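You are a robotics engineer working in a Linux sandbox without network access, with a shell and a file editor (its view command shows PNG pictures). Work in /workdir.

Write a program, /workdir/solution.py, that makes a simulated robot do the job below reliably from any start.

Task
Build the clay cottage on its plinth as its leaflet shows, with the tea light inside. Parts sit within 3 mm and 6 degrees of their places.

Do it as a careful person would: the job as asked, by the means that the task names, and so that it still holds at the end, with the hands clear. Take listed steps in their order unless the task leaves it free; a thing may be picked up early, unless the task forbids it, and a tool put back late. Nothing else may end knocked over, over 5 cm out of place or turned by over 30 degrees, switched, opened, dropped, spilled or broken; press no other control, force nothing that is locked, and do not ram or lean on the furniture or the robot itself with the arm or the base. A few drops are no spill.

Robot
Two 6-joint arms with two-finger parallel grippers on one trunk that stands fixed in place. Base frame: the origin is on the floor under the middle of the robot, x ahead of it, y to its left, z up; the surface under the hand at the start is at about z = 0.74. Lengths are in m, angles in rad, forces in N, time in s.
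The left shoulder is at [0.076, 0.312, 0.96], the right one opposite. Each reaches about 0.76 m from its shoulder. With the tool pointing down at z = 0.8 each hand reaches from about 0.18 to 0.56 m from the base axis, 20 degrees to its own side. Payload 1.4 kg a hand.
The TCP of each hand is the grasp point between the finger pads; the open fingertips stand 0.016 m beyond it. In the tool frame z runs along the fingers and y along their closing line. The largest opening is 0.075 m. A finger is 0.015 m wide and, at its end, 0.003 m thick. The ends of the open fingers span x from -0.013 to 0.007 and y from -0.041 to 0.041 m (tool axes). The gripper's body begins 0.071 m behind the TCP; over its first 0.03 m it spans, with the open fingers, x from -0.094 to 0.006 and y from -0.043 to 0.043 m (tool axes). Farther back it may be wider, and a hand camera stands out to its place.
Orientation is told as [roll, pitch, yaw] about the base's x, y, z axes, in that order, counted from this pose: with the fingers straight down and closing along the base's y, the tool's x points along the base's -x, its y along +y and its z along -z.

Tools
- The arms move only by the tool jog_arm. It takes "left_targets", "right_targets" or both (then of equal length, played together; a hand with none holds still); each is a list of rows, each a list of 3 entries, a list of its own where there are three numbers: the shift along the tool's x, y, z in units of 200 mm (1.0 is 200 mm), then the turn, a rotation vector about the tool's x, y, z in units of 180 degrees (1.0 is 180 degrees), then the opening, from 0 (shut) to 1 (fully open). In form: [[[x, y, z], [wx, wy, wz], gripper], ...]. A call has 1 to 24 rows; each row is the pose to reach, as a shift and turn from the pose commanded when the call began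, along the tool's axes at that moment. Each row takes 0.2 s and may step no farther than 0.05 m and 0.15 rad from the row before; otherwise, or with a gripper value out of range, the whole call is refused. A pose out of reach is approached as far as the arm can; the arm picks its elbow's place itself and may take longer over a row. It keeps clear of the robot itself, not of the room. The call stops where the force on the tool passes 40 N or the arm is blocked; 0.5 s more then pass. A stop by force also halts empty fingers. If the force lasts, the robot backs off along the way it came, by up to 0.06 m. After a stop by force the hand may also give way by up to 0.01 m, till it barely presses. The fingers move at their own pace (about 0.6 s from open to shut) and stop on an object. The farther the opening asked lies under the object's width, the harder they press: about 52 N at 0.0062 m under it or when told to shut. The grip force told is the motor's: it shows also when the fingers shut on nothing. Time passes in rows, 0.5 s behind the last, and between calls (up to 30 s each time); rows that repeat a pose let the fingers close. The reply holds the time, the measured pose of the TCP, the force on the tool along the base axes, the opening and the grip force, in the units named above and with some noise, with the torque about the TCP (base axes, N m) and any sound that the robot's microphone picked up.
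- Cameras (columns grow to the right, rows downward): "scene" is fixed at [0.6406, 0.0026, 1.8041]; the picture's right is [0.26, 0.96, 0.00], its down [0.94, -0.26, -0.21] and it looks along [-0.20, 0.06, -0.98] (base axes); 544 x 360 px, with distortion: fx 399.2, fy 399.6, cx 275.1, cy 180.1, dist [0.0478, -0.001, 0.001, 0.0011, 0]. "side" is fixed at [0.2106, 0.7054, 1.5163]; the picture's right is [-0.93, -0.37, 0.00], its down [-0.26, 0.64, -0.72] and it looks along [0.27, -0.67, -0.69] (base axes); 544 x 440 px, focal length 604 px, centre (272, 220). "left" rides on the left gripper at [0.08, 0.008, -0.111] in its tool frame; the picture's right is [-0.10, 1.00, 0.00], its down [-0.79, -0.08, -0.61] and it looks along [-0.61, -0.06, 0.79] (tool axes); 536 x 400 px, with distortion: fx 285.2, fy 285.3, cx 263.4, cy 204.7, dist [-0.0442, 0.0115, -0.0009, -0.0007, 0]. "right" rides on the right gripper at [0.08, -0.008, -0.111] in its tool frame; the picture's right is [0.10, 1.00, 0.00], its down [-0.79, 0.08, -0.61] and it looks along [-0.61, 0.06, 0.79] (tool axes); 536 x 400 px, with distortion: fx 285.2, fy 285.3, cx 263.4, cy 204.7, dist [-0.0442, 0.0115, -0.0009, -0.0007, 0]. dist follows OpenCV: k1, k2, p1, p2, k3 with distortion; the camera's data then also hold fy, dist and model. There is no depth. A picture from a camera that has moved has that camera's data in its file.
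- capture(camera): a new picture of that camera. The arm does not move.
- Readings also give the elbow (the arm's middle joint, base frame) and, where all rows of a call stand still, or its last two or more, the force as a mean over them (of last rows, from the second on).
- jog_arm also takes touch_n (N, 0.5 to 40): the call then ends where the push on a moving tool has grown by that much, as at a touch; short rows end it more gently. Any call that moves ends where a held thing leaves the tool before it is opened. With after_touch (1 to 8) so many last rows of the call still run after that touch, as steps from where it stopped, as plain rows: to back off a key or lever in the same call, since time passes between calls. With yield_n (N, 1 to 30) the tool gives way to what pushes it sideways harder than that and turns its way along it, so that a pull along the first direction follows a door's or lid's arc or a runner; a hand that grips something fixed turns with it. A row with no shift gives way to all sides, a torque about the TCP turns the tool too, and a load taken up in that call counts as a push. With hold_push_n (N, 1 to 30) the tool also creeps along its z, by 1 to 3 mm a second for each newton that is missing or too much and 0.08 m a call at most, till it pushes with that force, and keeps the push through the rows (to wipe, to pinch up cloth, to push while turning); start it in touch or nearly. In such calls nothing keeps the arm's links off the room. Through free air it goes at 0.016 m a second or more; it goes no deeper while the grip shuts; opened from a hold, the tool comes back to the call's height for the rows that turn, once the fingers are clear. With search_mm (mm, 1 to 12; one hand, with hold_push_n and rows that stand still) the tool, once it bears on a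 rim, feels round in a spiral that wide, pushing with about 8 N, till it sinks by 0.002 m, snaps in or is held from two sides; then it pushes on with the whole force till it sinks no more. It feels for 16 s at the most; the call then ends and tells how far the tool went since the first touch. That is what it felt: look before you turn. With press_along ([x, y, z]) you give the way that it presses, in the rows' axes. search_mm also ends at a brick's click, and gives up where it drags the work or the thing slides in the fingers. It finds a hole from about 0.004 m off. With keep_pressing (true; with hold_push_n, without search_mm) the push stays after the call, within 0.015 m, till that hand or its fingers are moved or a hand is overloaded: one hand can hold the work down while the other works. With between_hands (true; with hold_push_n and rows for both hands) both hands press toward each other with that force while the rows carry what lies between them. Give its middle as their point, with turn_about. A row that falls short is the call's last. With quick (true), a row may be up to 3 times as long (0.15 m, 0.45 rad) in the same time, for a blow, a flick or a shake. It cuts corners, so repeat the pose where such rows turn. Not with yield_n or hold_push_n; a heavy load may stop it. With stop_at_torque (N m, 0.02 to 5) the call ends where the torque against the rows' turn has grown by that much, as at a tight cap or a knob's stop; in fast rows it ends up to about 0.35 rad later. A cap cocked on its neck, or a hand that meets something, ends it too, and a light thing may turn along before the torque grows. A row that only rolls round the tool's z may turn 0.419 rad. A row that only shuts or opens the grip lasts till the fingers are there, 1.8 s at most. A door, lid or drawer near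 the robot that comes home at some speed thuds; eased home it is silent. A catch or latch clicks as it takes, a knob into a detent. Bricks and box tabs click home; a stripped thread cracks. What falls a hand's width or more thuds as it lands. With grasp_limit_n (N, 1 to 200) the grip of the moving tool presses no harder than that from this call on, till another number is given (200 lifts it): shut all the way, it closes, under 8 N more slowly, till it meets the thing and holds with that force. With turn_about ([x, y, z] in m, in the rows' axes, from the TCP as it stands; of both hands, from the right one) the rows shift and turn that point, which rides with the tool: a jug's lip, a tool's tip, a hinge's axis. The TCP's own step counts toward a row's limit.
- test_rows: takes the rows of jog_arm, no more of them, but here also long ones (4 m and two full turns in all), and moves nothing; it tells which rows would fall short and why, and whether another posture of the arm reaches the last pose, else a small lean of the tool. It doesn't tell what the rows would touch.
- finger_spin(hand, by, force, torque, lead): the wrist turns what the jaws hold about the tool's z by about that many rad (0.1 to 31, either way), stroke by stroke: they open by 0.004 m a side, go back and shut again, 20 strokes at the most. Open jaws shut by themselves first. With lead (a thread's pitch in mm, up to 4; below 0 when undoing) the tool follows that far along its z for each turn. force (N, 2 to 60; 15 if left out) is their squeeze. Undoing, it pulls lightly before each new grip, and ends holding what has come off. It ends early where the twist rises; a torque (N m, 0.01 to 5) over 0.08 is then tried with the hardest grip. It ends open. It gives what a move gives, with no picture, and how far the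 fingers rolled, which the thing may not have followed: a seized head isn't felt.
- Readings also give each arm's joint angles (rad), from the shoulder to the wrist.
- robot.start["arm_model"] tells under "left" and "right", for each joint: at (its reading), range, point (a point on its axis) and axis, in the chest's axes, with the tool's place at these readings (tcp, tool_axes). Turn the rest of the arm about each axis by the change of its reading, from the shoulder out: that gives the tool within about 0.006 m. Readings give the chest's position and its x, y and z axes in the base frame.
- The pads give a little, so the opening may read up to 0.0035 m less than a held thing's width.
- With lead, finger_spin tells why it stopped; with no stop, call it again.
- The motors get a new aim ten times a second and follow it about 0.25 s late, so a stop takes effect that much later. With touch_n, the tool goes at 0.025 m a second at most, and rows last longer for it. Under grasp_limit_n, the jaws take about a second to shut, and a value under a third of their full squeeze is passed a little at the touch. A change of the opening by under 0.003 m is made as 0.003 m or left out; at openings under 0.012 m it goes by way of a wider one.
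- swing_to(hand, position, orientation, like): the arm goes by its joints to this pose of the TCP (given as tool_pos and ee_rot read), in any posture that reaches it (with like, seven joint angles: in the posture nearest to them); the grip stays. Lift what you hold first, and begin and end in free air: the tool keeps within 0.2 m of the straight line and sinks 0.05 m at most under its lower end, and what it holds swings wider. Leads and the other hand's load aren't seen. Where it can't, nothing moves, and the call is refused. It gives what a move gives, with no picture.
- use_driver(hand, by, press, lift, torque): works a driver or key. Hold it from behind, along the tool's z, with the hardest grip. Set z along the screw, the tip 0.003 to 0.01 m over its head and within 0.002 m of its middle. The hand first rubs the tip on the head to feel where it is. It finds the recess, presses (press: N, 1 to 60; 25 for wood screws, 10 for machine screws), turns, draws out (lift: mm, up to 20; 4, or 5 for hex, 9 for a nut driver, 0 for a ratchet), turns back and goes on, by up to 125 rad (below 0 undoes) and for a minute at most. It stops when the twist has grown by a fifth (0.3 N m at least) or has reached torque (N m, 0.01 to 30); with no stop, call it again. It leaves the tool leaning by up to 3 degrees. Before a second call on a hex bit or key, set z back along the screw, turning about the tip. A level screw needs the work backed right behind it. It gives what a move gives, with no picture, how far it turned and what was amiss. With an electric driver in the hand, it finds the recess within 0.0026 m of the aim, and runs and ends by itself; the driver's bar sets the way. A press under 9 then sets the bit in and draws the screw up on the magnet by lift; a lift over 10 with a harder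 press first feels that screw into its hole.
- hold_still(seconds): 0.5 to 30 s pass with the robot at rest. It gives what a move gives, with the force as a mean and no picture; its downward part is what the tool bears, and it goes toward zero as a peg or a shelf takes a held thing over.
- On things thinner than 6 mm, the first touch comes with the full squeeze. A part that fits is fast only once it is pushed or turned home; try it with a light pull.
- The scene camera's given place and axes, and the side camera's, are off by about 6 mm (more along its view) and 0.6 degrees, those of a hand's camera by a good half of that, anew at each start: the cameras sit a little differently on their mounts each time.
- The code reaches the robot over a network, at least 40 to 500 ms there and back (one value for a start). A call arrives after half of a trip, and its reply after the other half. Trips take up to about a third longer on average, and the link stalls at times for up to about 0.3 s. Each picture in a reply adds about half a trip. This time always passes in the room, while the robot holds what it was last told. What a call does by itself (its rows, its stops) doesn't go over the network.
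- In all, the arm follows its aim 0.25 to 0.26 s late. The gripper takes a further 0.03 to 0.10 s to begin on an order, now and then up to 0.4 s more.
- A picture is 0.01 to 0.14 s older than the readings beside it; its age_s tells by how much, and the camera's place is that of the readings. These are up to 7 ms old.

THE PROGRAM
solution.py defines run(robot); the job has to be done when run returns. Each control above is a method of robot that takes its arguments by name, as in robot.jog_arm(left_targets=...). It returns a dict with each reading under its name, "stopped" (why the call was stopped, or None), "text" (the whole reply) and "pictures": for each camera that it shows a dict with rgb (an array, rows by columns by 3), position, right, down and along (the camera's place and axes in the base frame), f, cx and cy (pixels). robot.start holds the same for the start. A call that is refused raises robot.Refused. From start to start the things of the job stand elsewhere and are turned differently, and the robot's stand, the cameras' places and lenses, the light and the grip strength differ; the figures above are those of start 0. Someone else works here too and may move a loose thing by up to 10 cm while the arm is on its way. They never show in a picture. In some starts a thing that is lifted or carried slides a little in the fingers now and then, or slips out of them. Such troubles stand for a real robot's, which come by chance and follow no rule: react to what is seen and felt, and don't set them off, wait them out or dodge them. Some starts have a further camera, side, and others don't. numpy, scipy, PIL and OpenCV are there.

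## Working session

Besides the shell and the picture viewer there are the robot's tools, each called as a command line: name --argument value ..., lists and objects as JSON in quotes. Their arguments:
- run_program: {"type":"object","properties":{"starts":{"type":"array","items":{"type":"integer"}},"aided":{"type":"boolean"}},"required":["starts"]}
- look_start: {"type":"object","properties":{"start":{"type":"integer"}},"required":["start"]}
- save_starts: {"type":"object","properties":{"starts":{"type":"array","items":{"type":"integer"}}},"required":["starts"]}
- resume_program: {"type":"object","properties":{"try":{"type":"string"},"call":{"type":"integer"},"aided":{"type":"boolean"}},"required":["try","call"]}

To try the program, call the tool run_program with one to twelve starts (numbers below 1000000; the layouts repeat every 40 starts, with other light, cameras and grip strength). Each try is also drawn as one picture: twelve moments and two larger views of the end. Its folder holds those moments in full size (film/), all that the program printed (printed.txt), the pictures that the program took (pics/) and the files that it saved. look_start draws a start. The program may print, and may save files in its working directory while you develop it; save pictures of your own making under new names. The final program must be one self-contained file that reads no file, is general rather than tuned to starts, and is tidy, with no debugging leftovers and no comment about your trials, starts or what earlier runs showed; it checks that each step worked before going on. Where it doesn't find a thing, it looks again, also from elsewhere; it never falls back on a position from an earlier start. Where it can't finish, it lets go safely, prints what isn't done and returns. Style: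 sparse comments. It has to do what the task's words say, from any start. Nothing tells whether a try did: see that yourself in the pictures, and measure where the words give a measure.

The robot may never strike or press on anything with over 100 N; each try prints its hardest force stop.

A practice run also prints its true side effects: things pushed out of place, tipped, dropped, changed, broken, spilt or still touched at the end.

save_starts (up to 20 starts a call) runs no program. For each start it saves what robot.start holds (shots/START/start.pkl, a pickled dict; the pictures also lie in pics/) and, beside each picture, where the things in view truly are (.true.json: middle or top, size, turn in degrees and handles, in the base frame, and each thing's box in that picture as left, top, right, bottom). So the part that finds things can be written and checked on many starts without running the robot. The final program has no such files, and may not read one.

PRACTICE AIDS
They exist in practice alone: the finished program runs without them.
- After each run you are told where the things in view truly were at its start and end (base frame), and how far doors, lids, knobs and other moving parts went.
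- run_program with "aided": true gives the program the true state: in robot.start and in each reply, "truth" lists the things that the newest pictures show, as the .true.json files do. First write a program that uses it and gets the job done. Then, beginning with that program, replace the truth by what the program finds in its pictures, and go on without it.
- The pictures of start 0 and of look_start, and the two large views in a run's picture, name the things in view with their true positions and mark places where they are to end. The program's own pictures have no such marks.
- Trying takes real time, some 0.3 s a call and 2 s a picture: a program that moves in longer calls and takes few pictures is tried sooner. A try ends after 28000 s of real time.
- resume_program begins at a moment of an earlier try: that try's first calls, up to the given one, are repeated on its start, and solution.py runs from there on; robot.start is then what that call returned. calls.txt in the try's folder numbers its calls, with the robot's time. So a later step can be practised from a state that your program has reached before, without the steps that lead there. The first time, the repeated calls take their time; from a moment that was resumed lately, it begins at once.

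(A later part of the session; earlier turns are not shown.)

```bash
cd /workdir; cat src/a_base.py src/b_geo.py
```

```text
"""Builds the tea-light cottage on its plinth, in the order of the leaflet.

Solid models of the kit are matched to the edges in each picture. One Kalman filter holds the
places of all things together with the errors of the arms and cameras. Grasps and paths are
planned on those models, and every part is checked by eye once it has been let go.
"""
import copy
import functools
import itertools

import cv2
import numpy as np
from scipy.ndimage import gaussian_filter1d
from scipy.spatial import ConvexHull
from scipy.spatial.transform import Rotation

MM = 1e-3
DEG = np.pi / 180
TABLE = 0.74
FULL_OPENING = 0.075


# ---------------------------------------------------------------- poses

def turn(vector):
    return cv2.Rodrigues(np.array(vector, float))[0]


def rx(angle):
    return turn((angle, 0, 0))


def ry(angle):
    return turn((0, angle, 0))


def rz(angle):
    return turn((0, 0, angle))


def pose(p=(0, 0, 0), R=None):
    T = np.eye(4)
    T[:3, 3] = p
    if R is not None:
        T[:3, :3] = R
    return T


def spot(x, y, z, yaw=0):
    """A pose from millimetres and degrees."""
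    return pose(np.array([x, y, z]) * MM, rz(yaw * DEG))


def inv(T):
    return pose(-T[:3, :3].T @ T[:3, 3], T[:3, :3].T)


def app(T, points):
    return np.asarray(points, float) @ T[:3, :3].T + T[:3, 3]


def exp(twist):
    return pose(twist[:3], turn(twist[3:]))


def log(T):
    return np.r_[T[:3, 3], Rotation.from_matrix(T[:3, :3]).as_rotvec()]


def adjoint(T):
    R = T[:3, :3]
    return np.block([[R, np.cross(T[:3, 3], R.T).T], [np.zeros((3, 3)), R]])


def shifted(T, by):
    T = T.copy()
    T[..., :3, 3] += by
    return T


def raised(T, height):
    return shifted(T, (0, 0, height))


def between(A, B, share):
    return A @ exp(log(inv(A) @ B) * share)


def norm(v):
    return np.linalg.norm(v, axis=-1)


def heading(T):
    return np.arctan2(T[1, 0], T[0, 0])


# ---------------------------------------------------------------- kinematics

SIGN = {'left': 1, 'right': -1}
DOWN = np.diag([-1.0, 1.0, -1.0])
LOWER = np.array([-1.9, -1.536, 0.035, -1.536, 0.035, -2.059])
UPPER = np.array([1.5, 2.059, 3.054, 1.536, 3.107, 2.059])
UPPER_ARM, FOREARM, CRANK = 0.264, np.hypot(0.06, 0.245), np.arctan2(0.06, 0.245)


def shoulder(s):
    return np.array([0.06, 0.3 * s, 0.96])


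def joint_axes(s):
    return np.array([[0, 0, -s], [0, 1, 0], [0, 1, 0], [0, 1, 0], [-s, 0, 0], [0, 1, 0]], float)


def links(s, q):
    """The frames of the six joints and, last, of the tool."""
    offsets = [shoulder(s), (0.02, 0, 0), (0, 0, UPPER_ARM), (-0.06, 0, 0.245), (0, 0, 0.074), (0, 0, 0)]
    frames, T = [], np.eye(4)
    for offset, axis, angle in zip(offsets, joint_axes(s), q):
        T = T @ pose(offset, turn(axis * angle))
        frames.append(T)
    return frames + [T @ pose((0.044, -0.1663 * s, 0), rx(s * np.pi / 2))]


def solve_joints(s, T):
    """Joint angles for one tool pose or a stack of them, and how far they stay from any limit."""
    R = T[..., :3, :3]
    wrist = T[..., :3, 3] - R @ (0.044, 0, 0.1663) - shoulder(s)
    azimuth = np.arctan2(wrist[..., 1], wrist[..., 0])
    c, n = np.cos(azimuth)[..., None], np.sin(azimuth)[..., None]
    out, across, up = c * R[..., 0, :] + n * R[..., 1, :], c * R[..., 1, :] - n * R[..., 0, :], R[..., 2, :]
    q5 = np.arccos(np.clip(-s * across[..., 2], -1, 1))
    q6 = np.arctan2(-s * across[..., 0], across[..., 1])
    pitch = (np.arctan2(out[..., 2], up[..., 2]) + np.pi / 2) % (2 * np.pi) - np.pi / 2
    x = np.hypot(wrist[..., 0], wrist[..., 1]) - 0.02 - 0.074 * np.sin(pitch)
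    z = wrist[..., 2] - 0.074 * np.cos(pitch)
    bend = np.arccos(np.clip((x * x + z * z - UPPER_ARM ** 2 - FOREARM ** 2) / (2 * UPPER_ARM * FOREARM), -1, 1))
    q2 = np.arctan2(x, z) - np.arctan2(FOREARM * np.sin(bend), UPPER_ARM + FOREARM * np.cos(bend))
    q = np.stack([-s * azimuth, q2, bend + CRANK, pitch - q2 - bend - CRANK, q5, q6], -1)
    room = np.minimum(np.minimum(q - LOWER, UPPER - q).min(-1), np.minimum(bend - 0.2, np.sin(q5) - 0.3))
    return q, room


def gravity_torques(s, frames):
    masses = [(1, 1.3, (0, 0, 0.13)), (2, 1.0, (-0.05, 0, 0.12)), (3, 0.85, (0, 0, 0.06)), (6, 0.75, (-0.04, 0, -0.08))]
    torques = np.zeros(6)
    for j, axis in enumerate(joint_axes(s)):
        lever = sum(m * (app(frames[k], c) - frames[j][:3, 3]) for k, m, c in masses if k >= j)
        torques[j] = 9.81 * (frames[j][:3, :3] @ axis) @ (-lever[1], lever[0], 0)
    return torques


def camera_mount(s):
    return pose((0.0804, 0.008 * s, -0.1108), turn((-0.4965, -0.5474, 1.6018) if s > 0 else (-0.5335, -0.4837, 1.4156)))


def tool_pose(p, yaw=0, pitch=0, roll=0):
    """Fingers down, then leaning forward by pitch and sideways by roll."""
    return pose(p, rz(yaw) @ ry(-pitch) @ rx(roll) @ DOWN)


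# ---------------------------------------------------------------- solids and drawing

class Model:
    """Flat-faced solids, given in millimetres, with sample points along their edges."""

    def __init__(self):
        self.verts, self.faces, self.mats, self.sunk, self.solids = [], [], [], [], []

    def _ring(self, poly, z, T):
        poly = np.array(poly, float)
        if np.sum(poly[:, 0] * np.roll(poly[:, 1], -1) - poly[:, 1] * np.roll(poly[:, 0], -1)) < 0:
            poly = poly[::-1]
        points = np.c_[poly, np.full(len(poly), z)] * MM
        self.verts += list(points if T is None else app(T, points))
        return list(range(len(self.verts) - len(poly), len(self.verts)))

    def _face(self, loops, mat, sunk=False):
        self.faces.append(loops)
        self.mats.append(mat)
        self.sunk.append(sunk)

    def _band(self, low, high, mat, sunk=False):
        for i in range(len(low)):
            self._face([[low[i - 1], low[i], high[i], high[i - 1]]], mat, sunk)

    def _top(self, ring, z, pockets, mat, T):
        loops = [ring]
        for poly, depth, *island in pockets:
            rim, floor = self._ring(poly, z, T), self._ring(poly, z - depth, T)
            self._band(floor[::-1], rim[::-1], mat, True)
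            loops.append(rim[::-1])
            if island:
                foot, head = self._ring(island[0], z - depth, T), self._ring(island[0], z, T)
                self._band(foot, head, mat, True)
                self._face([floor, foot[::-1]], mat, True)
                self._top(head, z, island[1], mat, T)
            else:
                self._face([floor], mat, True)
        self._face(loops, mat)
        return loops

    def loft(self, sections, mat, holes=(), pockets=(), T=None):
        first = len(self.verts)
        rings = [self._ring(poly, z, T) for poly, z in sections]
        self.solids.append(slice(first, len(self.verts)))
        for low, high in zip(rings, rings[1:]):
            self._band(low, high, mat)
        z0, z1 = sections[0][1], sections[-1][1]
        bottom, top = [rings[0][::-1]], self._top(rings[-1], z1, pockets, mat, T)
        for hole in holes:
            low, high = self._ring(hole, z0, T), self._ring(hole, z1, T)
            self._band(low[::-1], high[::-1], mat, True)
            bottom.append(low)
            top.append(high[::-1])
        self._face(bottom, mat)
        return self

    def prism(self, poly, z0, z1, mat, **features):
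        return self.loft([(poly, z0), (poly, z1)], mat, **features)

    def plate(self, outline, thickness, mat, holes=()):
        """An outline in the x-z plane, drawn out along y."""
        return self.prism(outline, -thickness / 2, thickness / 2, mat, holes=holes, T=pose(R=rx(np.pi / 2)))

    def lathe(self, profile, mat, sides=20, **features):
        return self.loft([(circle(0, 0, r, sides), z) for r, z in profile], mat, **features)

    def done(self, spacing=1.5):
        V = self.verts = np.array(self.verts)
        self.mats, self.sunk = np.array(self.mats), np.array(self.sunk)
        normals = np.array([np.cross(V[f[0]], np.roll(V[f[0]], -1, 0)).sum(0) for f in self.faces])
        self.normals = normals / norm(normals)[:, None].clip(1e-15)
        self.anchor = np.array([f[0][0] for f in self.faces])
        owner = {(a, b): k for k, f in enumerate(self.faces) for loop in f for a, b in zip(loop, loop[1:] + loop[:1])}
        rows = []
        for (a, b), k in owner.items():
            if a < b and self.normals[k] @ self.normals[owner[b, a]] < 0.9999:
                n = max(1, round(norm(V[b] - V[a]) / (spacing * MM)))
                rows += [(a, b, k, owner[b, a], (i + 0.5) / n) for i in range(n)]
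        rows = np.array(rows)
        self.ends, self.sides, self.share = rows[:, :2].astype(int), rows[:, 2:4].astype(int), rows[:, 4:]
        along = V[self.ends[:, 1]] - V[self.ends[:, 0]]
        self.points = V[self.ends[:, 0]] + self.share * along
        self.tangents = along / norm(along)[:, None].clip(1e-12)
        self.sharp = (self.normals[self.sides[:, 0]] * self.normals[self.sides[:, 1]]).sum(1) < 0.75
        self.spacing = spacing * MM
        self.middle = (V.min(0) + V.max(0)) / 2
        self.radius = norm(V - self.middle).max()
        self.hulls = [bounding_planes(V[solid]) for solid in self.solids]
        self.skin = np.concatenate([skin(V[solid]) for solid in self.solids])
        return self

    def distance(self, points):
        """About how far the nearest point lies outside the solids' convex hulls."""
        points = points[norm(points - self.middle) < self.radius + 0.05]
        if not len(points):
            return 0.05
        return min((points @ planes[:, :3].T + planes[:, 3]).max(1).min() for planes in self.hulls)


def bounding_planes(points):
    normals = np.r_[ConvexHull(points).equations[:, :3], np.eye(3), -np.eye(3)]
    kept = normals[:1]
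    for normal in normals:
        if (kept @ normal).max() < 0.995:
            kept = np.r_[kept, [normal]]
    return np.c_[kept, -(points @ kept.T).max(0)]


def skin(points, step=0.005):
    """Points that cover a convex hull."""
    hull = ConvexHull(points)
    found = [points[hull.vertices]]
    for corners in points[hull.simplices]:
        n = int(norm(corners - np.roll(corners, 1, 0)).max() / step) + 1
        found.append(np.array([(i, j, n - i - j) for i in range(n + 1) for j in range(n + 1 - i)]) / n @ corners)
    found = np.concatenate(found)
    return found[np.unique(np.round(found / step), axis=0, return_index=True)[1]]


def arc(x, y, r, start, end, steps):
    return [(x + r * np.cos(a * DEG), y + r * np.sin(a * DEG)) for a in np.linspace(start, end, steps + 1)]


def circle(x, y, r, sides=20, squash=1):
    return np.array(arc(0, 0, r, 0, 360, sides)[:-1]) * (1, squash) + (x, y)


def box(x0, x1, y0, y1):
    return [(x0, y0), (x1, y0), (x1, y1), (x0, y1)]


def slot(x, y, length, width):
    return box(x - length / 2, x + length / 2, y - width / 2, y + width / 2)


def rounded(hx, hy, r, steps):
    corners = [(1, 1), (-1, 1), (-1, -1), (1, -1)]
    return [p for k, (a, b) in enumerate(corners) for p in arc(a * (hx - r), b * (hy - r), r, 90 * k, 90 * k + 90, steps)]


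def mirrored(half):
    return list(half) + [(-x, y) for x, y in half[::-1] if x > 1e-6]


class Lens:
    """A camera's optics. Pixels are those of the ideal pinhole until they are bent."""

    def __init__(self, picture):
        self.f = np.array([picture['f'], picture.get('fy', picture['f'])], float)
        self.c = np.array([picture['cx'], picture['cy']], float)
        self.dist = np.array(picture.get('dist', np.zeros(5)), float)
        self.h, self.w = picture['rgb'].shape[:2]

    def pixel(self, X):
        return X[..., :2] / X[..., 2:].clip(1e-3) * self.f + self.c

    def ray(self, uv):
        return np.concatenate([(uv - self.c) / self.f, np.ones_like(uv[..., :1])], -1)

    def bend(self, uv):
        k1, k2, p1, p2, k3 = self.dist
        x, y = np.moveaxis((uv - self.c) / self.f, -1, 0)
        r = np.minimum(x * x + y * y, 2.5)
        xy = np.stack([x * k + 2 * p1 * x * y + p2 * (r + 2 * x * x), y * k + p1 * (r + 2 * y * y) + 2 * p2 * x * y], -1)
        return xy * self.f + self.c

    def inside(self, uv, margin):
        return np.all((uv > margin) & (uv < (self.w - 1 - margin, self.h - 1 - margin)), -1)

    def sample(self, image, uv):
        at = self.bend(uv).astype(np.float32)
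        return cv2.remap(image, at[..., 0], at[..., 1], cv2.INTER_LINEAR, borderMode=cv2.BORDER_REPLICATE)

    def pick(self, image, uv):
        at = np.round(uv).astype(int)
        return image[at[..., 1].clip(0, self.h - 1), at[..., 0].clip(0, self.w - 1)]


def clip_near(P, near):
    out = []
    for a, b in zip(P, np.roll(P, -1, 0)):
        if a[2] >= near:
            out.append(a)
        if (a[2] >= near) != (b[2] >= near):
            out.append(a + (b - a) * (near - a[2]) / (b[2] - a[2]))
    return np.array(out).reshape(-1, 3)


def draw(lens, items, nearest=0.012):
    """Inverse depth, item number and face number per pixel, for (model, pose in the camera) items."""
    near = np.zeros((lens.h, lens.w), np.float32)
    item = np.full((lens.h, lens.w), -1, np.int16)
    face = np.zeros((lens.h, lens.w), np.int16)
    xs = ((np.arange(lens.w) - lens.c[0]) / lens.f[0]).astype(np.float32)
    ys = ((np.arange(lens.h) - lens.c[1]) / lens.f[1]).astype(np.float32)[:, None]
    for k, (model, T) in enumerate(items):
        V = app(T, model.verts)
        uv = lens.pixel(V)
        whole = V[:, 2].min() > nearest
        if V[:, 2].max() < nearest or (whole and ((uv.max(0) < 0).any() or (uv.min(0) > (lens.w, lens.h)).any())):
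            continue
        N = model.normals @ T[:3, :3].T
        offset = (N * V[model.anchor]).sum(1)
        for j in np.flatnonzero(offset < -1e-6):
            loops = [uv[loop] if whole else lens.pixel(clip_near(V[loop], nearest)) for loop in model.faces[j]]
            if len(loops[0]) < 3:
                continue
            lo, hi = loops[0].min(0), loops[0].max(0)
            x0, y0 = max(int(lo[0]), 0), max(int(lo[1]), 0)
            x1, y1 = min(int(hi[0]) + 2, lens.w), min(int(hi[1]) + 2, lens.h)
            if x1 <= x0 or y1 <= y0:
                continue
            mask = np.zeros((y1 - y0, x1 - x0), np.uint8)
            cv2.fillPoly(mask, [np.int32((p - (x0, y0)) * 16) for p in loops if len(p) > 2], 1, shift=4)
            a, b, c = np.float32(N[j] / offset[j])
            here = np.minimum(a * xs[x0:x1] + b * ys[y0:y1] + c, 1 / max(V[model.faces[j][0], 2].min(), nearest))
            window = np.s_[y0:y1, x0:x1]
            hit = (mask > 0) & (here > near[window])
            near[window][hit] = here[hit]
            item[window][hit] = k
            face[window][hit] = j
    return near, item, face
```

```bash
cd /workdir; cat kitpar.py src/c_kit.py src/d_world.py
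```

```text
DARK, LAWN, WHITE, WOOD, TILE, BLUE, BROWN, FIR, LIME, STONE, FLAME, CLOTH = range(12)
def ns(P): return type('P',(),P)
def panes(x,z,size,bar): return [slot(x+a*(size+bar)/2,z+b*(size+bar)/2,size,size) for a in (-1,1) for b in (-1,1)]
KP={
'gable':dict(w=38,h0=45,x1=46,h1=48,x2=52.3,h2=55.5,x3=47.5,h3=58.5,x4=44.5,h4=55,top=86.3,t=8,ar=10.5,a0=11,a1=38.8,oz=65,orr=5.5,pz=40.3,ps=11.8,pb=3),
'wall':dict(w=28,h=55,t=8,pz=32.5,ps=10,pb=2.5),
'door':dict(w=11,h=34,t=7,oz=34,orr=3.7),
'fence':dict(p=11,w=4,sh=29,tip=34,nz=25,s0=12,s1=20.5,t=7),
'roof':dict(hx=24.5,hy=44,t=7.5,xf=13,xp=3,xb=-18,zp=23,w=20),
'ridge':dict(hx=11,hy=44,z0=8,z1=21,kw=3,kl=25,hr=3.9),
'chimney':dict(pr=3.5,z0=7,br=7.5,z1=27,cr=9.5,z2=32,hr=6),
'poplar':dict(tr=4,z0=15,r0=5,r1=10,r2=12.3,r3=12,r4=9,r5=3,top=72),
'bush':dict(tr=4,cz=27.7,r=16.3,rz=16.3),
'light':dict(r=19,h=16,fr=3.5,top=36),
}
def gable(P,door):
    g=ns(P);holes=[[(-g.ar,g.a0),(g.ar,g.a0)]+arc(0,g.a1,g.ar,0,180,8),circle(0,g.oz,g.orr,14)] if door else panes(0,g.pz,g.ps,g.pb)
    return Model().plate(mirrored([(g.w,0),(g.w,g.h0),(g.x1,g.h1),(g.x2,g.h2),(g.x3,g.h3),(g.x4,g.h4),(0,g.top)]),g.t,WHITE,holes)
def wall(P): g=ns(P);return Model().plate(box(-g.w,g.w,0,g.h),g.t,WHITE,panes(0,g.pz,g.ps,g.pb))
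def door(P): g=ns(P);return Model().plate([(-g.w,0),(g.w,0)]+arc(0,g.h,g.w,0,180,10),g.t,BLUE,[circle(0,g.oz,g.orr,12)])
def fence(P):
    g=ns(P);top=[p for x in np.arange(2,-3,-1)*g.p for p in [(x+g.w,g.nz),(x+g.w,g.sh),(x,g.tip),(x-g.w,g.sh),(x-g.w,g.nz)]]
    return Model().plate([(-2*g.p-g.w,0),(2*g.p+g.w,0)]+top,g.t,BROWN,[box(x*g.p+g.w,(x+1)*g.p-g.w,g.s0,g.s1) for x in range(-2,2)])
def roof(P):
    g=ns(P);return Model().prism(box(-g.hx,g.hx,-g.hy,g.hy),0,g.t,TILE).plate([(g.xb,g.t),(g.xf,g.t),(g.xp,g.zp)],g.w,WHITE)
def ridge(P):
    g=ns(P);return Model().prism(box(-g.hx,g.hx,-g.hy,g.hy),g.z0,g.z1,TILE,pockets=[(circle(0,0,g.hr,14),8)]).prism(box(-g.kw,g.kw,-g.kl,g.kl),0,g.z0,TILE)
def chimney(P):
    g=ns(P);return Model().lathe([(g.pr,0),(g.pr,g.z0)],STONE,12).lathe([(g.br,g.z0),(g.br,g.z1)],STONE).lathe([(g.cr,g.z1),(g.cr,g.z2)],TILE,pockets=[(circle(0,0,g.hr),4)])
def poplar(P):
    g=ns(P);return Model().lathe([(g.tr,0),(g.tr,g.z0)],BROWN,12).lathe(list(zip([g.r0,g.r1,g.r2,g.r3,g.r4,g.r5],np.linspace(g.z0,g.top,6))),FIR)
def bush(P):
    g=ns(P);return Model().lathe([(g.tr,0),(g.tr,g.cz-g.rz+1)],BROWN,12).lathe([(g.r*np.cos(a),g.cz+g.rz*np.sin(a)) for a in np.linspace(-80,80,9)*DEG],LIME)
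def light(P):
    g=ns(P);return Model().lathe([(g.r,0),(g.r,g.h)],WHITE,32).lathe([(1.5,g.h),(g.fr,g.h+9),(0.6,g.top)],FLAME,10)


def gripper():
    rows = [(-68, -92, 4, 25), (-51, -92, 4, 24.5), (-47.4, -64.3, 4.18, 22.25), (-12.1, -28.55, 0.57, 7.5), (14.3, -5.75, -0.11, 2.79)]
    model = Model()
    for s in 1, -1:
        model.loft([(box(far, 6.05, s * (inner + 37.5), s * (outer + 37.5)), z) for z, far, inner, outer in rows], DARK)
    return model.prism(box(-94, 6, -36, 36), -100, -60, DARK).done(2)


@functools.lru_cache(maxsize=None)
def gripper_at(opening):
    model = copy.copy(GRIPPER)
    for name in 'verts', 'points', 'skin':
        points = getattr(GRIPPER, name).copy()
        points[:, 1] -= np.sign(points[:, 1]) * (np.abs(points[:, 1]) > 0.037) * (FULL_OPENING - opening) / 2
        setattr(model, name, points)
    return model


def plinth():
    pockets = [(slot(0, 12, 76.8, 74), 8, slot(0, 12, 59.2, 56.4), [(circle(0, 12, 19.6, 32), 5)]),
               (slot(-16.5, -39.5, 7.8, 22.8), 8), (slot(66, -38, 52.8, 7.8), 8),
               (circle(-80, 34, 4.4, 14), 10), (circle(80, 27, 4.4, 14), 10)]
    model = Model().prism(rounded(108, 68, 40, 6), -14, 0, LAWN, pockets=pockets)
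    for x, y in (4, -40.3), (9, -56.3):
        model.prism(circle(x, y, 8.25, 20, 0.73), -0.1, 0.15, WHITE)
    return model.done(2.5)


def board(hx, hy):
    return Model().prism(rounded(hx, hy, 6, 3), -14.5, 0, WOOD).done(3)


GRIPPER = gripper()
WRIST = np.concatenate([skin(np.array(list(itertools.product(*sides))) * MM, 0.014) for sides in [
    ((-96, 7), (-48, 48), (-100, -66)), ((-100, -8), (-40, 40), (-210, -100)),
    ((-8, 66), (-14, 14), (-120, -104)), ((63, 103), (-27, 27), (-135, -95))]])
MODELS = {'plinth': plinth(), 'slotted board': board(98, 73), 'peg board': board(95, 50),
          'tea light': light(KP['light']).done(), 'doorway gable': gable(KP['gable'], True).done(), 'window gable': gable(KP['gable'], False).done(),
          'wall': wall(KP['wall']).done(), 'fence': fence(KP['fence']).done(), 'door': door(KP['door']).done(), 'roof': roof(KP['roof']).done(),
          'ridge': ridge(KP['ridge']).done(), 'chimney': chimney(KP['chimney']).done(), 'poplar': poplar(KP['poplar']).done(), 'round tree': bush(KP['bush']).done()}
MODELS['leaflet'] = Model().plate([(-80, 0), (80, 0), (80, 266), (74, 266)], 400, WHITE).done(20)
STAND = Model().prism(box(-100, 130, -420, 420), 800, 900, DARK).prism(box(0, 120, 240, 360), 900, 1030, DARK).prism(box(0, 120, -360, -240), 900, 1030, DARK).done(100)
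NAMES = ['plinth', 'slotted board', 'peg board', 'leaflet', 'tea light', 'doorway gable', 'window gable', 'wall 1', 'wall 2', 'fence', 'door',
         'roof 1', 'roof 2', 'ridge', 'chimney', 'poplar', 'round tree']


# ---------------------------------------------------------------- what is known, and how well

def spread(shift, angle):
    """Six standard deviations from millimetres and degrees, each one number or three."""
    return np.r_[np.ones(3) * shift * MM, np.ones(3) * angle * DEG]


class Filter:
    """The joint covariance of all errors. Each owner folds corrections into its own values."""

    def __init__(self):
        self.P = np.zeros((0, 0))
        self.owners = []

    def allot(self, owner, sd):
        first = len(self.P)
        self.P = np.pad(self.P, (0, len(sd)))
        self.P[first:, first:] = np.diag(np.square(sd))
        self.owners.append(owner)
        return slice(first, len(self.P))

    def fade(self, at, keep, sd):
        self.P[at] *= np.reshape(keep, (-1, 1))
        self.P[:, at] *= keep
        self.P[at, at] += np.diag(np.square(sd))

    def update(self, D, information, pull):
        PD = self.P @ D.T
        gain = PD @ np.linalg.inv(np.eye(len(D)) + information @ D @ PD)
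        self.P -= gain @ information @ PD.T
        self.P = (self.P + self.P.T) / 2
        step = gain @ pull
        for owner in self.owners:
            owner.correct(step[owner.at])


class Frame:
    """A camera or a body, placed relative to what carries it."""

    def __init__(self, filter, name, model=None):
        self.filter, self.name, self.model = filter, name, model
        self.parent = self.local = None
        self.at = filter.allot(self, np.zeros(6))

    @property
    def known(self):
        return self.local is not None and (self.parent is None or self.parent.known)

    @property
    def T(self):
        return self.local if self.parent is None else self.parent.T @ self.local

    def jacobian(self):
        J = np.zeros((6, len(self.filter.P))) if self.parent is None else self.parent.jacobian()
        J[:, self.at] += adjoint(self.T)
        return J

    def correct(self, step):
        if self.local is not None:
            self.local = self.local @ exp(step)

    def put(self, parent, local, sd):
        self.parent, self.local = parent, local
        self.filter.fade(self.at, 0, sd)

    def hand_to(self, parent, sd):
        self.put(parent, self.T if parent is None else inv(parent.T) @ self.T, sd)

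    def loosen(self, sd):
        self.filter.fade(self.at, 1, sd)

    def doubt(self, other):
        """The covariance of this frame's pose, in its own axes, as seen from another frame."""
        D = adjoint(inv(self.T)) @ (self.jacobian() - other.jacobian())
        return D @ self.filter.P @ D.T


class Tool:
    """Where a hand truly is: each joint's reading plus a learnt error and a wandering slack."""

    # Per joint: offset, two terms of the angle, sag under load, play under load, play by direction, slack.
    PRIOR = np.array([[30] * 6, [20, 25, 20, 20, 15, 10], [15, 15, 15, 10, 10, 5], [0, 2, 3, 10, 10, 5],
                      [0, 0, 0, 5, 4, 5], [3, 1, 1, 2, 2, 2], [2, 2, 2.5, 3, 3, 3]]) * 1e-3
    USUAL = np.array([0.2, 0.6, 1.4, 1.1, 1.57, 0])
    USUAL_LOAD = np.array([0, 9.0, 6.0, 0, 0, 0])
    known = True

    def __init__(self, filter, s, reading):
        self.filter, self.s = filter, s
        self.errors = np.zeros_like(self.PRIOR)
        self.at = filter.allot(self, self.PRIOR.ravel())
        self.reading, self.direction = reading, np.zeros(6)
        self.read(reading)

    def terms(self, q):
        load = gravity_torques(self.s, links(self.s, q))
        return np.array([np.ones(6), np.sin(q - self.USUAL), 1 - np.cos(q - self.USUAL), load - self.USUAL_LOAD,
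                         np.tanh(load / 0.05), self.direction, np.ones(6)])

    def read(self, reading):
        travel = reading - self.reading
        keep = np.exp(-np.abs(travel) / 0.15 - norm(travel) / 0.6 - 0.02)
        self.errors[-1] *= keep
        self.filter.fade(slice(self.at.stop - 6, self.at.stop), keep, self.PRIOR[-1] * np.sqrt(1 - keep ** 2))
        self.direction = np.clip(self.direction + travel / 0.005, -1, 1)
        self.reading, self.basis = reading, self.terms(reading)
        self.correct(0 * self.PRIOR.ravel())

    def correct(self, step):
        self.errors += step.reshape(-1, 6)
        self.q = self.reading + (self.errors * self.basis).sum(0)
        *self.joints, self.T = links(self.s, self.q)

    def loosen(self, sd):
        self.filter.fade(slice(self.at.stop - 6, self.at.stop), 1, np.full(6, sd))

    def jacobian(self):
        axes = np.array([F[:3, :3] @ axis for F, axis in zip(self.joints, joint_axes(self.s))])
        screws = np.c_[np.cross([F[:3, 3] for F in self.joints], axes), axes].T
        J = np.zeros((6, len(self.filter.P)))
        J[:, self.at] = (screws[:, None] * self.basis).reshape(6, -1)
        return J

    def reading_for(self, q):
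        """What the joints will read when they truly stand at q."""
        errors = self.errors.copy()
        errors[-1] *= np.exp(-np.abs(q - self.q) / 0.15 - norm(q - self.q) / 0.6)
        return q - (errors * self.terms(q - self.q + self.reading)).sum(0)
```

```bash
cd /workdir; cat src/e_view.py src/f_scene.py src/g_hand.py
```

```text
# ---------------------------------------------------------------- seeing

# Per material: log(red / green) and log(blue / green) against white, and log brightness against the table top.
PALETTE = np.array([(-0.03, 0.04, -2.5, -0.5), (-0.09, -0.22, -0.3, 0.9), (0, 0, -0.1, 1.2), (0.11, -0.2, -0.2, 1.0),
                    (0.52, -0.21, -0.6, 0.9), (-0.6, 0.42, -1.2, 0.6), (0.35, -0.3, -1.2, 0.2), (-0.38, -0.28, -1.4, 0.2),
                    (-0.2, -0.6, -0.7, 0.8), (0.02, -0.02, -0.6, 0.6), (0.12, -0.7, 0, 1.0), (-0.17, -0.04, -0.7, 0.4)])


class Match:
    """How well a body's model agrees with a picture."""

    def __init__(self, edges=0, fit=0.0, pixels=0, fill=0.0):
        self.edges, self.fit, self.pixels, self.fill = edges, fit, pixels, fill

    @property
    def good(self):
        return self.edges >= 12 and self.fit > 0.5 and self.fill > 0.5

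    @property
    def absent(self):
        return self.edges >= 25 and self.pixels > 60 and (self.fit < 0.35 or self.fill < 0.4)


class View:
    """One picture, and the bodies that are expected in it."""

    def __init__(self, camera, picture, bodies, screens=()):
        self.camera, self.bodies, self.screens = camera, bodies, list(screens)
        self.lens = Lens(picture)
        self.image = picture['rgb'].astype(np.float32)
        self.grid = np.stack(np.meshgrid(np.arange(self.lens.w), np.arange(self.lens.h)), -1).astype(np.float32)
        self.flat = cv2.GaussianBlur(self.lens.sample(self.image, self.grid), (0, 0), 0.7)
        self.render()
        self.balance()
        self.classes = None

    def render(self):
        self.shown = [b for b in self.bodies + self.screens if b.known]
        to_camera = inv(self.camera.T)
        self.drawn = [to_camera @ b.T for b in self.shown]
        self.near, self.item, self.face = draw(self.lens, [(b.model, T) for b, T in zip(self.shown, self.drawn)])
        self.farthest = cv2.erode(self.near, np.ones((3, 3)))
        self.mat = np.full(self.item.shape, -1, np.int8)
        self.shade = np.ones(self.item.shape, np.float32)
        for k, body in enumerate(self.shown):
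            here = self.item == k
            self.mat[here] = body.model.mats[self.face[here]]
            self.shade[here] = self.shading(body)[self.face[here]]
        self.hidden = cv2.dilate(np.uint8(self.mat == DARK), np.ones((7, 7))) > 0

    @staticmethod
    def shading(body):
        return (0.7 + 0.3 * body.model.normals @ body.T[2, :3]) * np.where(body.model.sunk, 0.6, 1)

    def ground(self, uv, height):
        rays = self.lens.ray(uv) @ self.camera.T[:3, :3].T
        eye = self.camera.T[:3, 3]
        return eye + rays * ((height - eye[2]) / np.minimum(rays[..., 2:], -1e-6))

    @staticmethod
    def tones(rgb):
        level = np.log(rgb.clip(0) + 8)
        return np.stack([level[..., 0] - level[..., 1], level[..., 2] - level[..., 1], level.max(-1)], -1)

    def balance(self):
        """Takes the camera's colour cast and exposure from the bare table top."""
        x, y, _ = np.moveaxis(self.ground(self.grid[::4, ::4], TABLE), -1, 0)
        bare = (self.item[::4, ::4] < 0) & (x > 0.2) & (x < 0.8) & (np.abs(y) < 0.42)
        tones = self.tones(self.flat[::4, ::4][bare])
        cloth = getattr(self.camera, 'cloth', np.array([-0.14, -0.11, 5.0]))
        for width in 0.08, 0.06, 0.04, 0.04:
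            weight = np.exp(-0.5 * (norm(tones[:, :2] - cloth[:2]) / width) ** 2) * (tones[:, 2] > 4.4) * (tones[:, 2] < 5.4)
            cloth = (weight @ tones + 50 * cloth) / (weight.sum() + 50)
        self.camera.cloth = cloth
        self.neutral = np.float32(cloth - (*PALETTE[CLOTH, :2], 0))

    def likeness(self, rgb, mat, lenient=1.0):
        """From 0 to 1, how much colours look like a material, be it pale with light or deep in shade."""
        tone, proto = self.tones(rgb) - self.neutral, np.float32(PALETTE[mat])
        hue, size = proto[..., :2], norm(proto[..., :2])
        depth = ((tone[..., :2] * hue).sum(-1) / (size ** 2 + 1e-6)).clip(0.65, 1.6)
        miss = norm(tone[..., :2] - depth[..., None] * hue) / (0.04 + 0.13 * size)
        stray = (tone[..., 2] - tone[..., 2].clip(proto[..., 2], proto[..., 3])) / 0.2
        return np.exp(-0.5 * (miss ** 2 + (stray / lenient ** 2) ** 2) / lenient ** 2)

    def shares(self, rgb):
        like = np.stack([self.likeness(rgb, mat) for mat in range(len(PALETTE))], -1)
        return like / (like.max(-1, keepdims=True) + 0.03)

    def outline(self, body):
        """The body's edge samples that should show, with the side on which its face lies and what lies beyond."""
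        k = self.shown.index(body)
        model, T, lens = body.model, self.drawn[k], self.lens
        X = app(T, model.points)
        front = ((model.normals @ T[:3, :3].T)[model.sides] * X[:, None]).sum(2) < 0
        uv = lens.pixel(X)
        along = lens.pixel(X + model.spacing * model.tangents @ T[:3, :3].T) - uv
        length = norm(along).clip(1e-9)
        normal = np.c_[along[:, 1], -along[:, 0]] / length[:, None] * np.where(front[:, :1], 1, -1)
        face = np.where(front[:, 0], model.sides[:, 0], model.sides[:, 1])
        ok = (front[:, 0] != front[:, 1]) | (front.all(1) & model.sharp)
        ok &= lens.inside(uv, 5) & (X[:, 2] > 0.02) & (length > 0.25 * model.spacing * lens.f[0] / X[:, 2].clip(0.02))
        ok &= lens.pick(self.farthest, uv) < 1 / (X[:, 2] * 0.985).clip(0.01)
        ok &= lens.pick(self.mat, uv + 1.6 * normal) == model.mats[face]
        beyond = lens.pick(self.mat, uv - 1.6 * normal)
        if body in self.screens:
            ok &= (beyond != DARK) & (model.points[:, 2] > -0.05) & (uv[:, 1] < 0.71 * lens.h)
        else:
            ok &= ~lens.pick(self.hidden, uv)
        contrast = np.log(self.shading(body)[face] / lens.pick(self.shade, uv - 1.6 * normal))
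        ok &= (beyond != model.mats[face]) | (np.abs(contrast) > 0.2)
        i = np.flatnonzero(ok)
        return i, normal[i], model.mats[face[i]], beyond[i], contrast[i], np.minimum(length[i] / 6, 1)

    def crossings(self, uv, normal, reach, mat, beyond, contrast):
        """Along each normal: the offsets of the likeliest edges in the picture, and their weights."""
        steps = np.arange(-reach - 2.5, reach + 2.6, 0.5)
        lines = uv[:, None] + steps[:, None] * normal[:, None]
        profile = np.mean([self.lens.sample(self.image, lines + w * normal[:, None, ::-1] * (1, -1)) for w in (-1.2, 0, 1.2)], 0)
        slope = gaussian_filter1d(profile, 1.3, axis=1, order=1) * 2
        strength = norm(slope)
        peak = np.zeros_like(strength)
        peak[:, 4:-4] = strength[:, 4:-4] * (strength[:, 4:-4] > strength[:, 3:-5]) * (strength[:, 4:-4] >= strength[:, 5:-3])
        j = np.argsort(-peak, 1)[:, :3 + int(reach) // 5].clip(4, len(steps) - 5)
        row = np.arange(len(uv))[:, None]
        a, b, c = strength[row, j - 1], strength[row, j], strength[row, j + 1]
        offset = steps[j] + 0.25 * ((a - c) / np.minimum(a - 2 * b + c, -1e-6)).clip(-2, 2)
        inner, outer = (self.likeness(profile[row, j + o], mat[:, None], 1.7) for o in (4, -4))
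        polarity = slope[row, j].sum(2) * np.sign(contrast)[:, None] > 0
        darker = profile[row, j + np.where(contrast > 0, -4, 4)[:, None]].max(2) < 0.6 * profile[row, j + np.where(contrast > 0, 4, -4)[:, None]].max(2)
        crease = polarity * np.maximum(inner, outer) * np.maximum(np.minimum(inner, outer), 0.7 * darker)
        border = inner * (1.05 - outer / (outer + inner + 1e-3) * 1.6).clip(0.1, 1)
        weight = np.where((mat == beyond)[:, None], crease, border) * ((peak[row, j] - 3) / 8).clip(0, 1)
        return offset, weight

    def motion(self, X, normal):
        """How far, in pixels, points move along their normals for a twist in the camera's axes."""
        g = np.c_[normal * self.lens.f / X[:, 2:], -(normal * self.lens.f * X[:, :2]).sum(1) / X[:, 2] ** 2]
        return np.c_[g, np.cross(X, g)]

    def fit(self, body):
        """Draws the model onto the picture's edges and, if they agree, tells the filter. Returns the share that agrees."""
        i, normal, mat, beyond, contrast, worth = self.outline(body)
        if len(i) < 12:
            return len(i), 0.0, False
        to_camera = inv(self.camera.T)
        T, points = to_camera @ body.T, body.model.points[i]
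        D = adjoint(to_camera) @ (body.jacobian() - self.camera.jacobian())
        prior = D @ body.filter.P @ D.T
        uv, J = self.lens.pixel(app(T, points)), self.motion(app(T, points), normal)
        doubt = np.percentile(np.sqrt(((J @ prior) * J).sum(1).clip(0)), 90)
        reach = np.ceil(np.clip(3 * doubt + 1.5, 3, 45))
        offset, weight = self.crossings(uv, normal, reach, mat, beyond, contrast)
        if body not in self.screens:
            weight = weight * ~self.lens.pick(self.hidden, uv[:, None] + offset[..., None] * normal[:, None])
        rough = reach > 7
        expected, width = np.zeros(len(i)), max(doubt, 0.8)
        if rough:
            shifts = np.array(list(itertools.product(np.linspace(-reach, reach, 21), repeat=2)))
            width, few = max(reach / 8, 1.5), slice(None, None, 1 + len(i) // 300)
            miss = offset[few] - (shifts @ normal[few].T)[..., None]
            votes = (weight[few] * np.exp(-0.5 * (miss / width) ** 2)).max(2) @ worth[few]
            expected = normal @ shifts[np.argmax(votes * np.exp(-0.1 * (norm(shifts) / reach) ** 2))]
            width *= 1.5
        twist = np.zeros(6)
        for width in np.geomspace(width, 1.0 if rough else 0.7, 9):
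            odds = weight * np.exp(-0.5 * ((offset - expected[:, None]) / width) ** 2)
            odds /= odds.sum(1, keepdims=True) + 0.08
            trust = odds.sum(1)
            X = app(exp(twist) @ T, points)
            J = self.motion(X, normal)
            goal = (odds * offset).sum(1) / trust.clip(1e-9) - ((self.lens.pixel(X) - uv) * normal).sum(1) + J @ twist
            weighted = J.T * (trust * worth / (0.8 * width) ** 2)
            information, pull = weighted @ J, weighted @ goal
            twist = prior @ np.linalg.solve(np.eye(6) + information @ prior, pull)
            expected = ((self.lens.pixel(app(exp(twist) @ T, points)) - uv) * normal).sum(1)
        agree = ((weight > 0.15) & (np.abs(offset - expected[:, None]) < (1.6 if rough else 1.1))).any(1)
        share = agree @ worth / worth.sum()
        if share < 0.35 or twist @ np.linalg.solve(prior + 1e-12 * np.eye(6), twist) > 45:
            return len(i), min(share, 0.3), False
        about = adjoint(pose(X.mean(0)))
        floor = about @ np.diag(np.square(spread(0.08, 0.08) * (1 + 3 * X[:, 2].mean()) * (4 if rough else 1))) @ about.T
        soften = np.linalg.inv(np.eye(6) + information @ floor) / (6 if rough else 1)
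        body.filter.update(D, soften @ information, soften @ pull)
        return len(i), share, rough

    def fill(self, body):
        """How many pixels the body should cover, and the share of them that have its colours."""
        here = cv2.erode(np.uint8(self.item == self.shown.index(body)), np.ones((3, 3))) > 0
        rows, columns = np.nonzero(here & (~self.hidden | (body in self.screens)) & (self.shade > 0.5))
        if not len(rows):
            return 0, 0.0
        few = np.s_[rows[::1 + len(rows) // 800], columns[::1 + len(rows) // 800]]
        return len(rows), np.mean(self.likeness(self.flat[few], self.mat[few], 1.5) > 0.25)

    def follow(self, bodies):
        """Fits bodies one after the other, each narrowing the search for the next."""
        found = {}
        for body in bodies:
            if body not in self.shown:
                found[body] = Match()
                continue
            for _ in range(3):
                edges, share, rough = self.fit(body)
                if not rough:
                    break
                self.render()
            found[body] = Match(edges, share, *self.fill(body))
        return found


# ---------------------------------------------------------------- the table

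class World:
    """The things on the table, the hands and the cameras."""

    def __init__(self, robot):
        self.robot, self.filter = robot, Filter()
        self.things = {name: Frame(self.filter, name, MODELS[name.rstrip(' 12')]) for name in NAMES}
        self.hands = [Hand(self, side) for side in SIGN]
        self.overhead = Frame(self.filter, 'scene')
        self.overhead.put(None, camera_pose(robot.start['pictures']['scene']), spread((4, 4, 8), 0.45))

    def __getitem__(self, name):
        return self.things[name]

    def view(self, hand=None):
        camera = hand.camera if hand else self.overhead
        picture = self.robot.capture(camera=camera.name)['pictures'][camera.name]
        if hand:
            hand.tool.read(solve_joints(hand.s, camera_pose(picture) @ inv(camera_mount(hand.s)))[0])
        return View(camera, picture, list(self.things.values()), [h.body for h in self.hands])

    def look(self, hand, first=()):
        view = self.view(hand)
        return view.follow(list(dict.fromkeys([*first, *self.things.values()])))

    def clearance(self, hand, T, opening=None, carried=None, ignore=()):
        """The least distance from a hand at this pose, and from what it carries, to anything else."""
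        points = app(T, np.r_[gripper_at(round(max(hand.opening, hand.grip) if opening is None else opening, 3)).skin, WRIST])
        if carried is None and hand.held:
            carried = hand.held, hand.held.local
        if carried:
            points = np.r_[points, app(T @ carried[1], carried[0].model.skin)]
            ignore = (*ignore, carried[0])
        least = min(points[:, 2].min() - TABLE, STAND.distance(points))
        for thing in self.things.values():
            if thing.known and thing not in ignore:
                place = thing.T
                if norm(app(place, thing.model.middle) - T[:3, 3]) < thing.model.radius + 0.27:
                    least = min(least, thing.model.distance(app(inv(place), points)))
        return least


def camera_pose(picture):
    u, _, v = np.linalg.svd(np.c_[picture['right'], picture['down'], picture['along']])
    return pose(picture['position'], u @ v)


# ---------------------------------------------------------------- moving

class Trouble(Exception):
    """A step did not go as planned."""


def lifted(q, by):
    """The arm drawn up at the shoulder, with the hand keeping its lean as far as it can."""
    q = q.copy()
    q[1] -= by
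    q[3] = min(q[3] + by, UPPER[3] - 0.1)
    return q


class Hand:
    """One arm with its gripper and camera. Poses are true ones unless they are called orders."""

    def __init__(self, world, side):
        self.world, self.robot, self.side, self.s = world, world.robot, side, SIGN[side]
        start = self.robot.start
        self.tool = Tool(world.filter, self.s, np.delete(start[side + '_joint angles'], 2))
        self.camera = Frame(world.filter, side)
        self.camera.put(self.tool, camera_mount(self.s), spread((2, 2, 4), 0.25))
        self.body = Frame(world.filter, 'gripper', GRIPPER)
        self.body.put(self.tool, np.eye(4), spread(0.03, 0.01))
        self.held = None
        self.note(start)
        self.order, self.grip = self.read_pose(), self.opening
        self.sag = np.zeros(3)

    def note(self, reply):
        self.tool.read(np.delete(reply[self.side + '_joint angles'], 2))
        self.opening, self.squeeze = reply[self.side + '_grip_width'], reply[self.side + '_grip_force']
        self.force = np.array(reply[self.side + '_ft_force'])
        self.body.model = gripper_at(round(self.opening, 4))

    @property
    def T(self):
        return self.tool.T

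    def read_pose(self):
        return links(self.s, self.tool.reading)[-1]

    def order_for(self, q):
        return shifted(links(self.s, self.tool.reading_for(q))[-1], self.sag)

    def joints_for(self, T):
        q, room = solve_joints(self.s, T)
        if room < -0.02:
            raise Trouble(f'a pose is out of the {self.side} arm\'s reach')
        return q

    def send(self, orders, grips=None, **options):
        """Plays orders as rows. Returns whether all of them ran."""
        grips = grips or [self.grip] * len(orders)
        for first in range(0, len(orders), 24):
            batch = list(zip(orders, grips))[first:first + 24]
            steps = [(log(inv(self.order) @ T), grip) for T, grip in batch]
            rows = [[(d[:3] / 0.2).tolist(), (d[3:] / np.pi).tolist(), float(np.clip(grip / FULL_OPENING, 0, 1))] for d, grip in steps]
            reply = self.robot.jog_arm(**{self.side + '_targets': rows}, **options)
            self.note(reply)
            self.order, self.grip = batch[-1]
            if reply['stopped'] or 'out of reach' in reply['text']:
                self.order = self.read_pose()
                return False
        return True

    def towards(self, goals, step, start=None):
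        """Orders that lead through the goals in straight lines."""
        orders = [self.order if start is None else start]
        for goal in goals:
            origin, gap = orders[-1], log(inv(orders[-1]) @ goal)
            n = int(max(norm(gap[:3]) / step, norm(gap[3:]) / min(0.13, 5 * step))) + 1
            orders += [between(origin, goal, (k + 1) / n) for k in range(n)]
        return orders[1:]

    def go(self, *poses, step=0.02, rest=0, **options):
        orders = self.towards([self.order_for(self.joints_for(T)) for T in poses], step)
        return self.send(orders + orders[-1:] * rest, **options)

    def set_grip(self, opening, rows=1, **options):
        return self.send([self.order] * rows, [opening] * rows, **options)

    def route(self, goal, margin=0.02):
        """Joint waypoints to a posture, over everything that stands in the way."""
        start = self.tool.q

        def clearance(q):
            return self.world.clearance(self, links(self.s, q)[-1])

        ends = [(links(self.s, q)[-1][:3, 3], clearance(q) - 0.002) for q in (start, goal)]

        @functools.lru_cache(maxsize=None)
        def free(a, b):
            for q in np.linspace(a, b, int(np.abs(np.subtract(a, b)) @ (25, 25, 20, 12, 12, 6)) + 2):
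                at = links(self.s, q)[-1][:3, 3]
                if clearance(q) < min([margin] + [room + 0.15 * norm(at - end) for end, room in ends]):
                    return False
            return True

        for up, down in sorted(itertools.product((0, 0.1, 0.2, 0.35, 0.5, 0.7), repeat=2), key=lambda pair: sum(pair) + max(pair)):
            way = [tuple(q) for q in (start, lifted(start, up), lifted(goal, down), goal)]
            if all(free(a, b) for a, b in zip(way, way[1:]) if a != b):
                return np.array(way)
        raise Trouble(f'there is no free way for the {self.side} arm')

    def travel(self, T, grip=None):
        """Goes to a pose in free air by a planned route."""
        way = self.route(self.joints_for(T))
        goals = [self.order_for(q) for a, b in zip(way, way[1:]) if norm(b - a) > 0
                 for q in np.linspace(a, b, int(np.abs(b - a) @ (14, 14, 12, 8, 8, 7) / 1.5) + 2)[1:]]
        orders = self.towards(goals or [self.order], 0.04)
        grips = [self.grip if grip is None or k < len(orders) - 3 else grip for k in range(len(orders))]
        if not self.send(orders, grips):
            raise Trouble(f'the {self.side} arm was stopped on its way')
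        self.sag += 0.3 * (self.order[:3, 3] - self.read_pose()[:3, 3] - self.sag)

    def park(self):
        self.travel(tool_pose(shoulder(self.s) + rz(self.s * 55 * DEG) @ (0.3, 0, 0.03), self.s * 55 * DEG, 10 * DEG))
```

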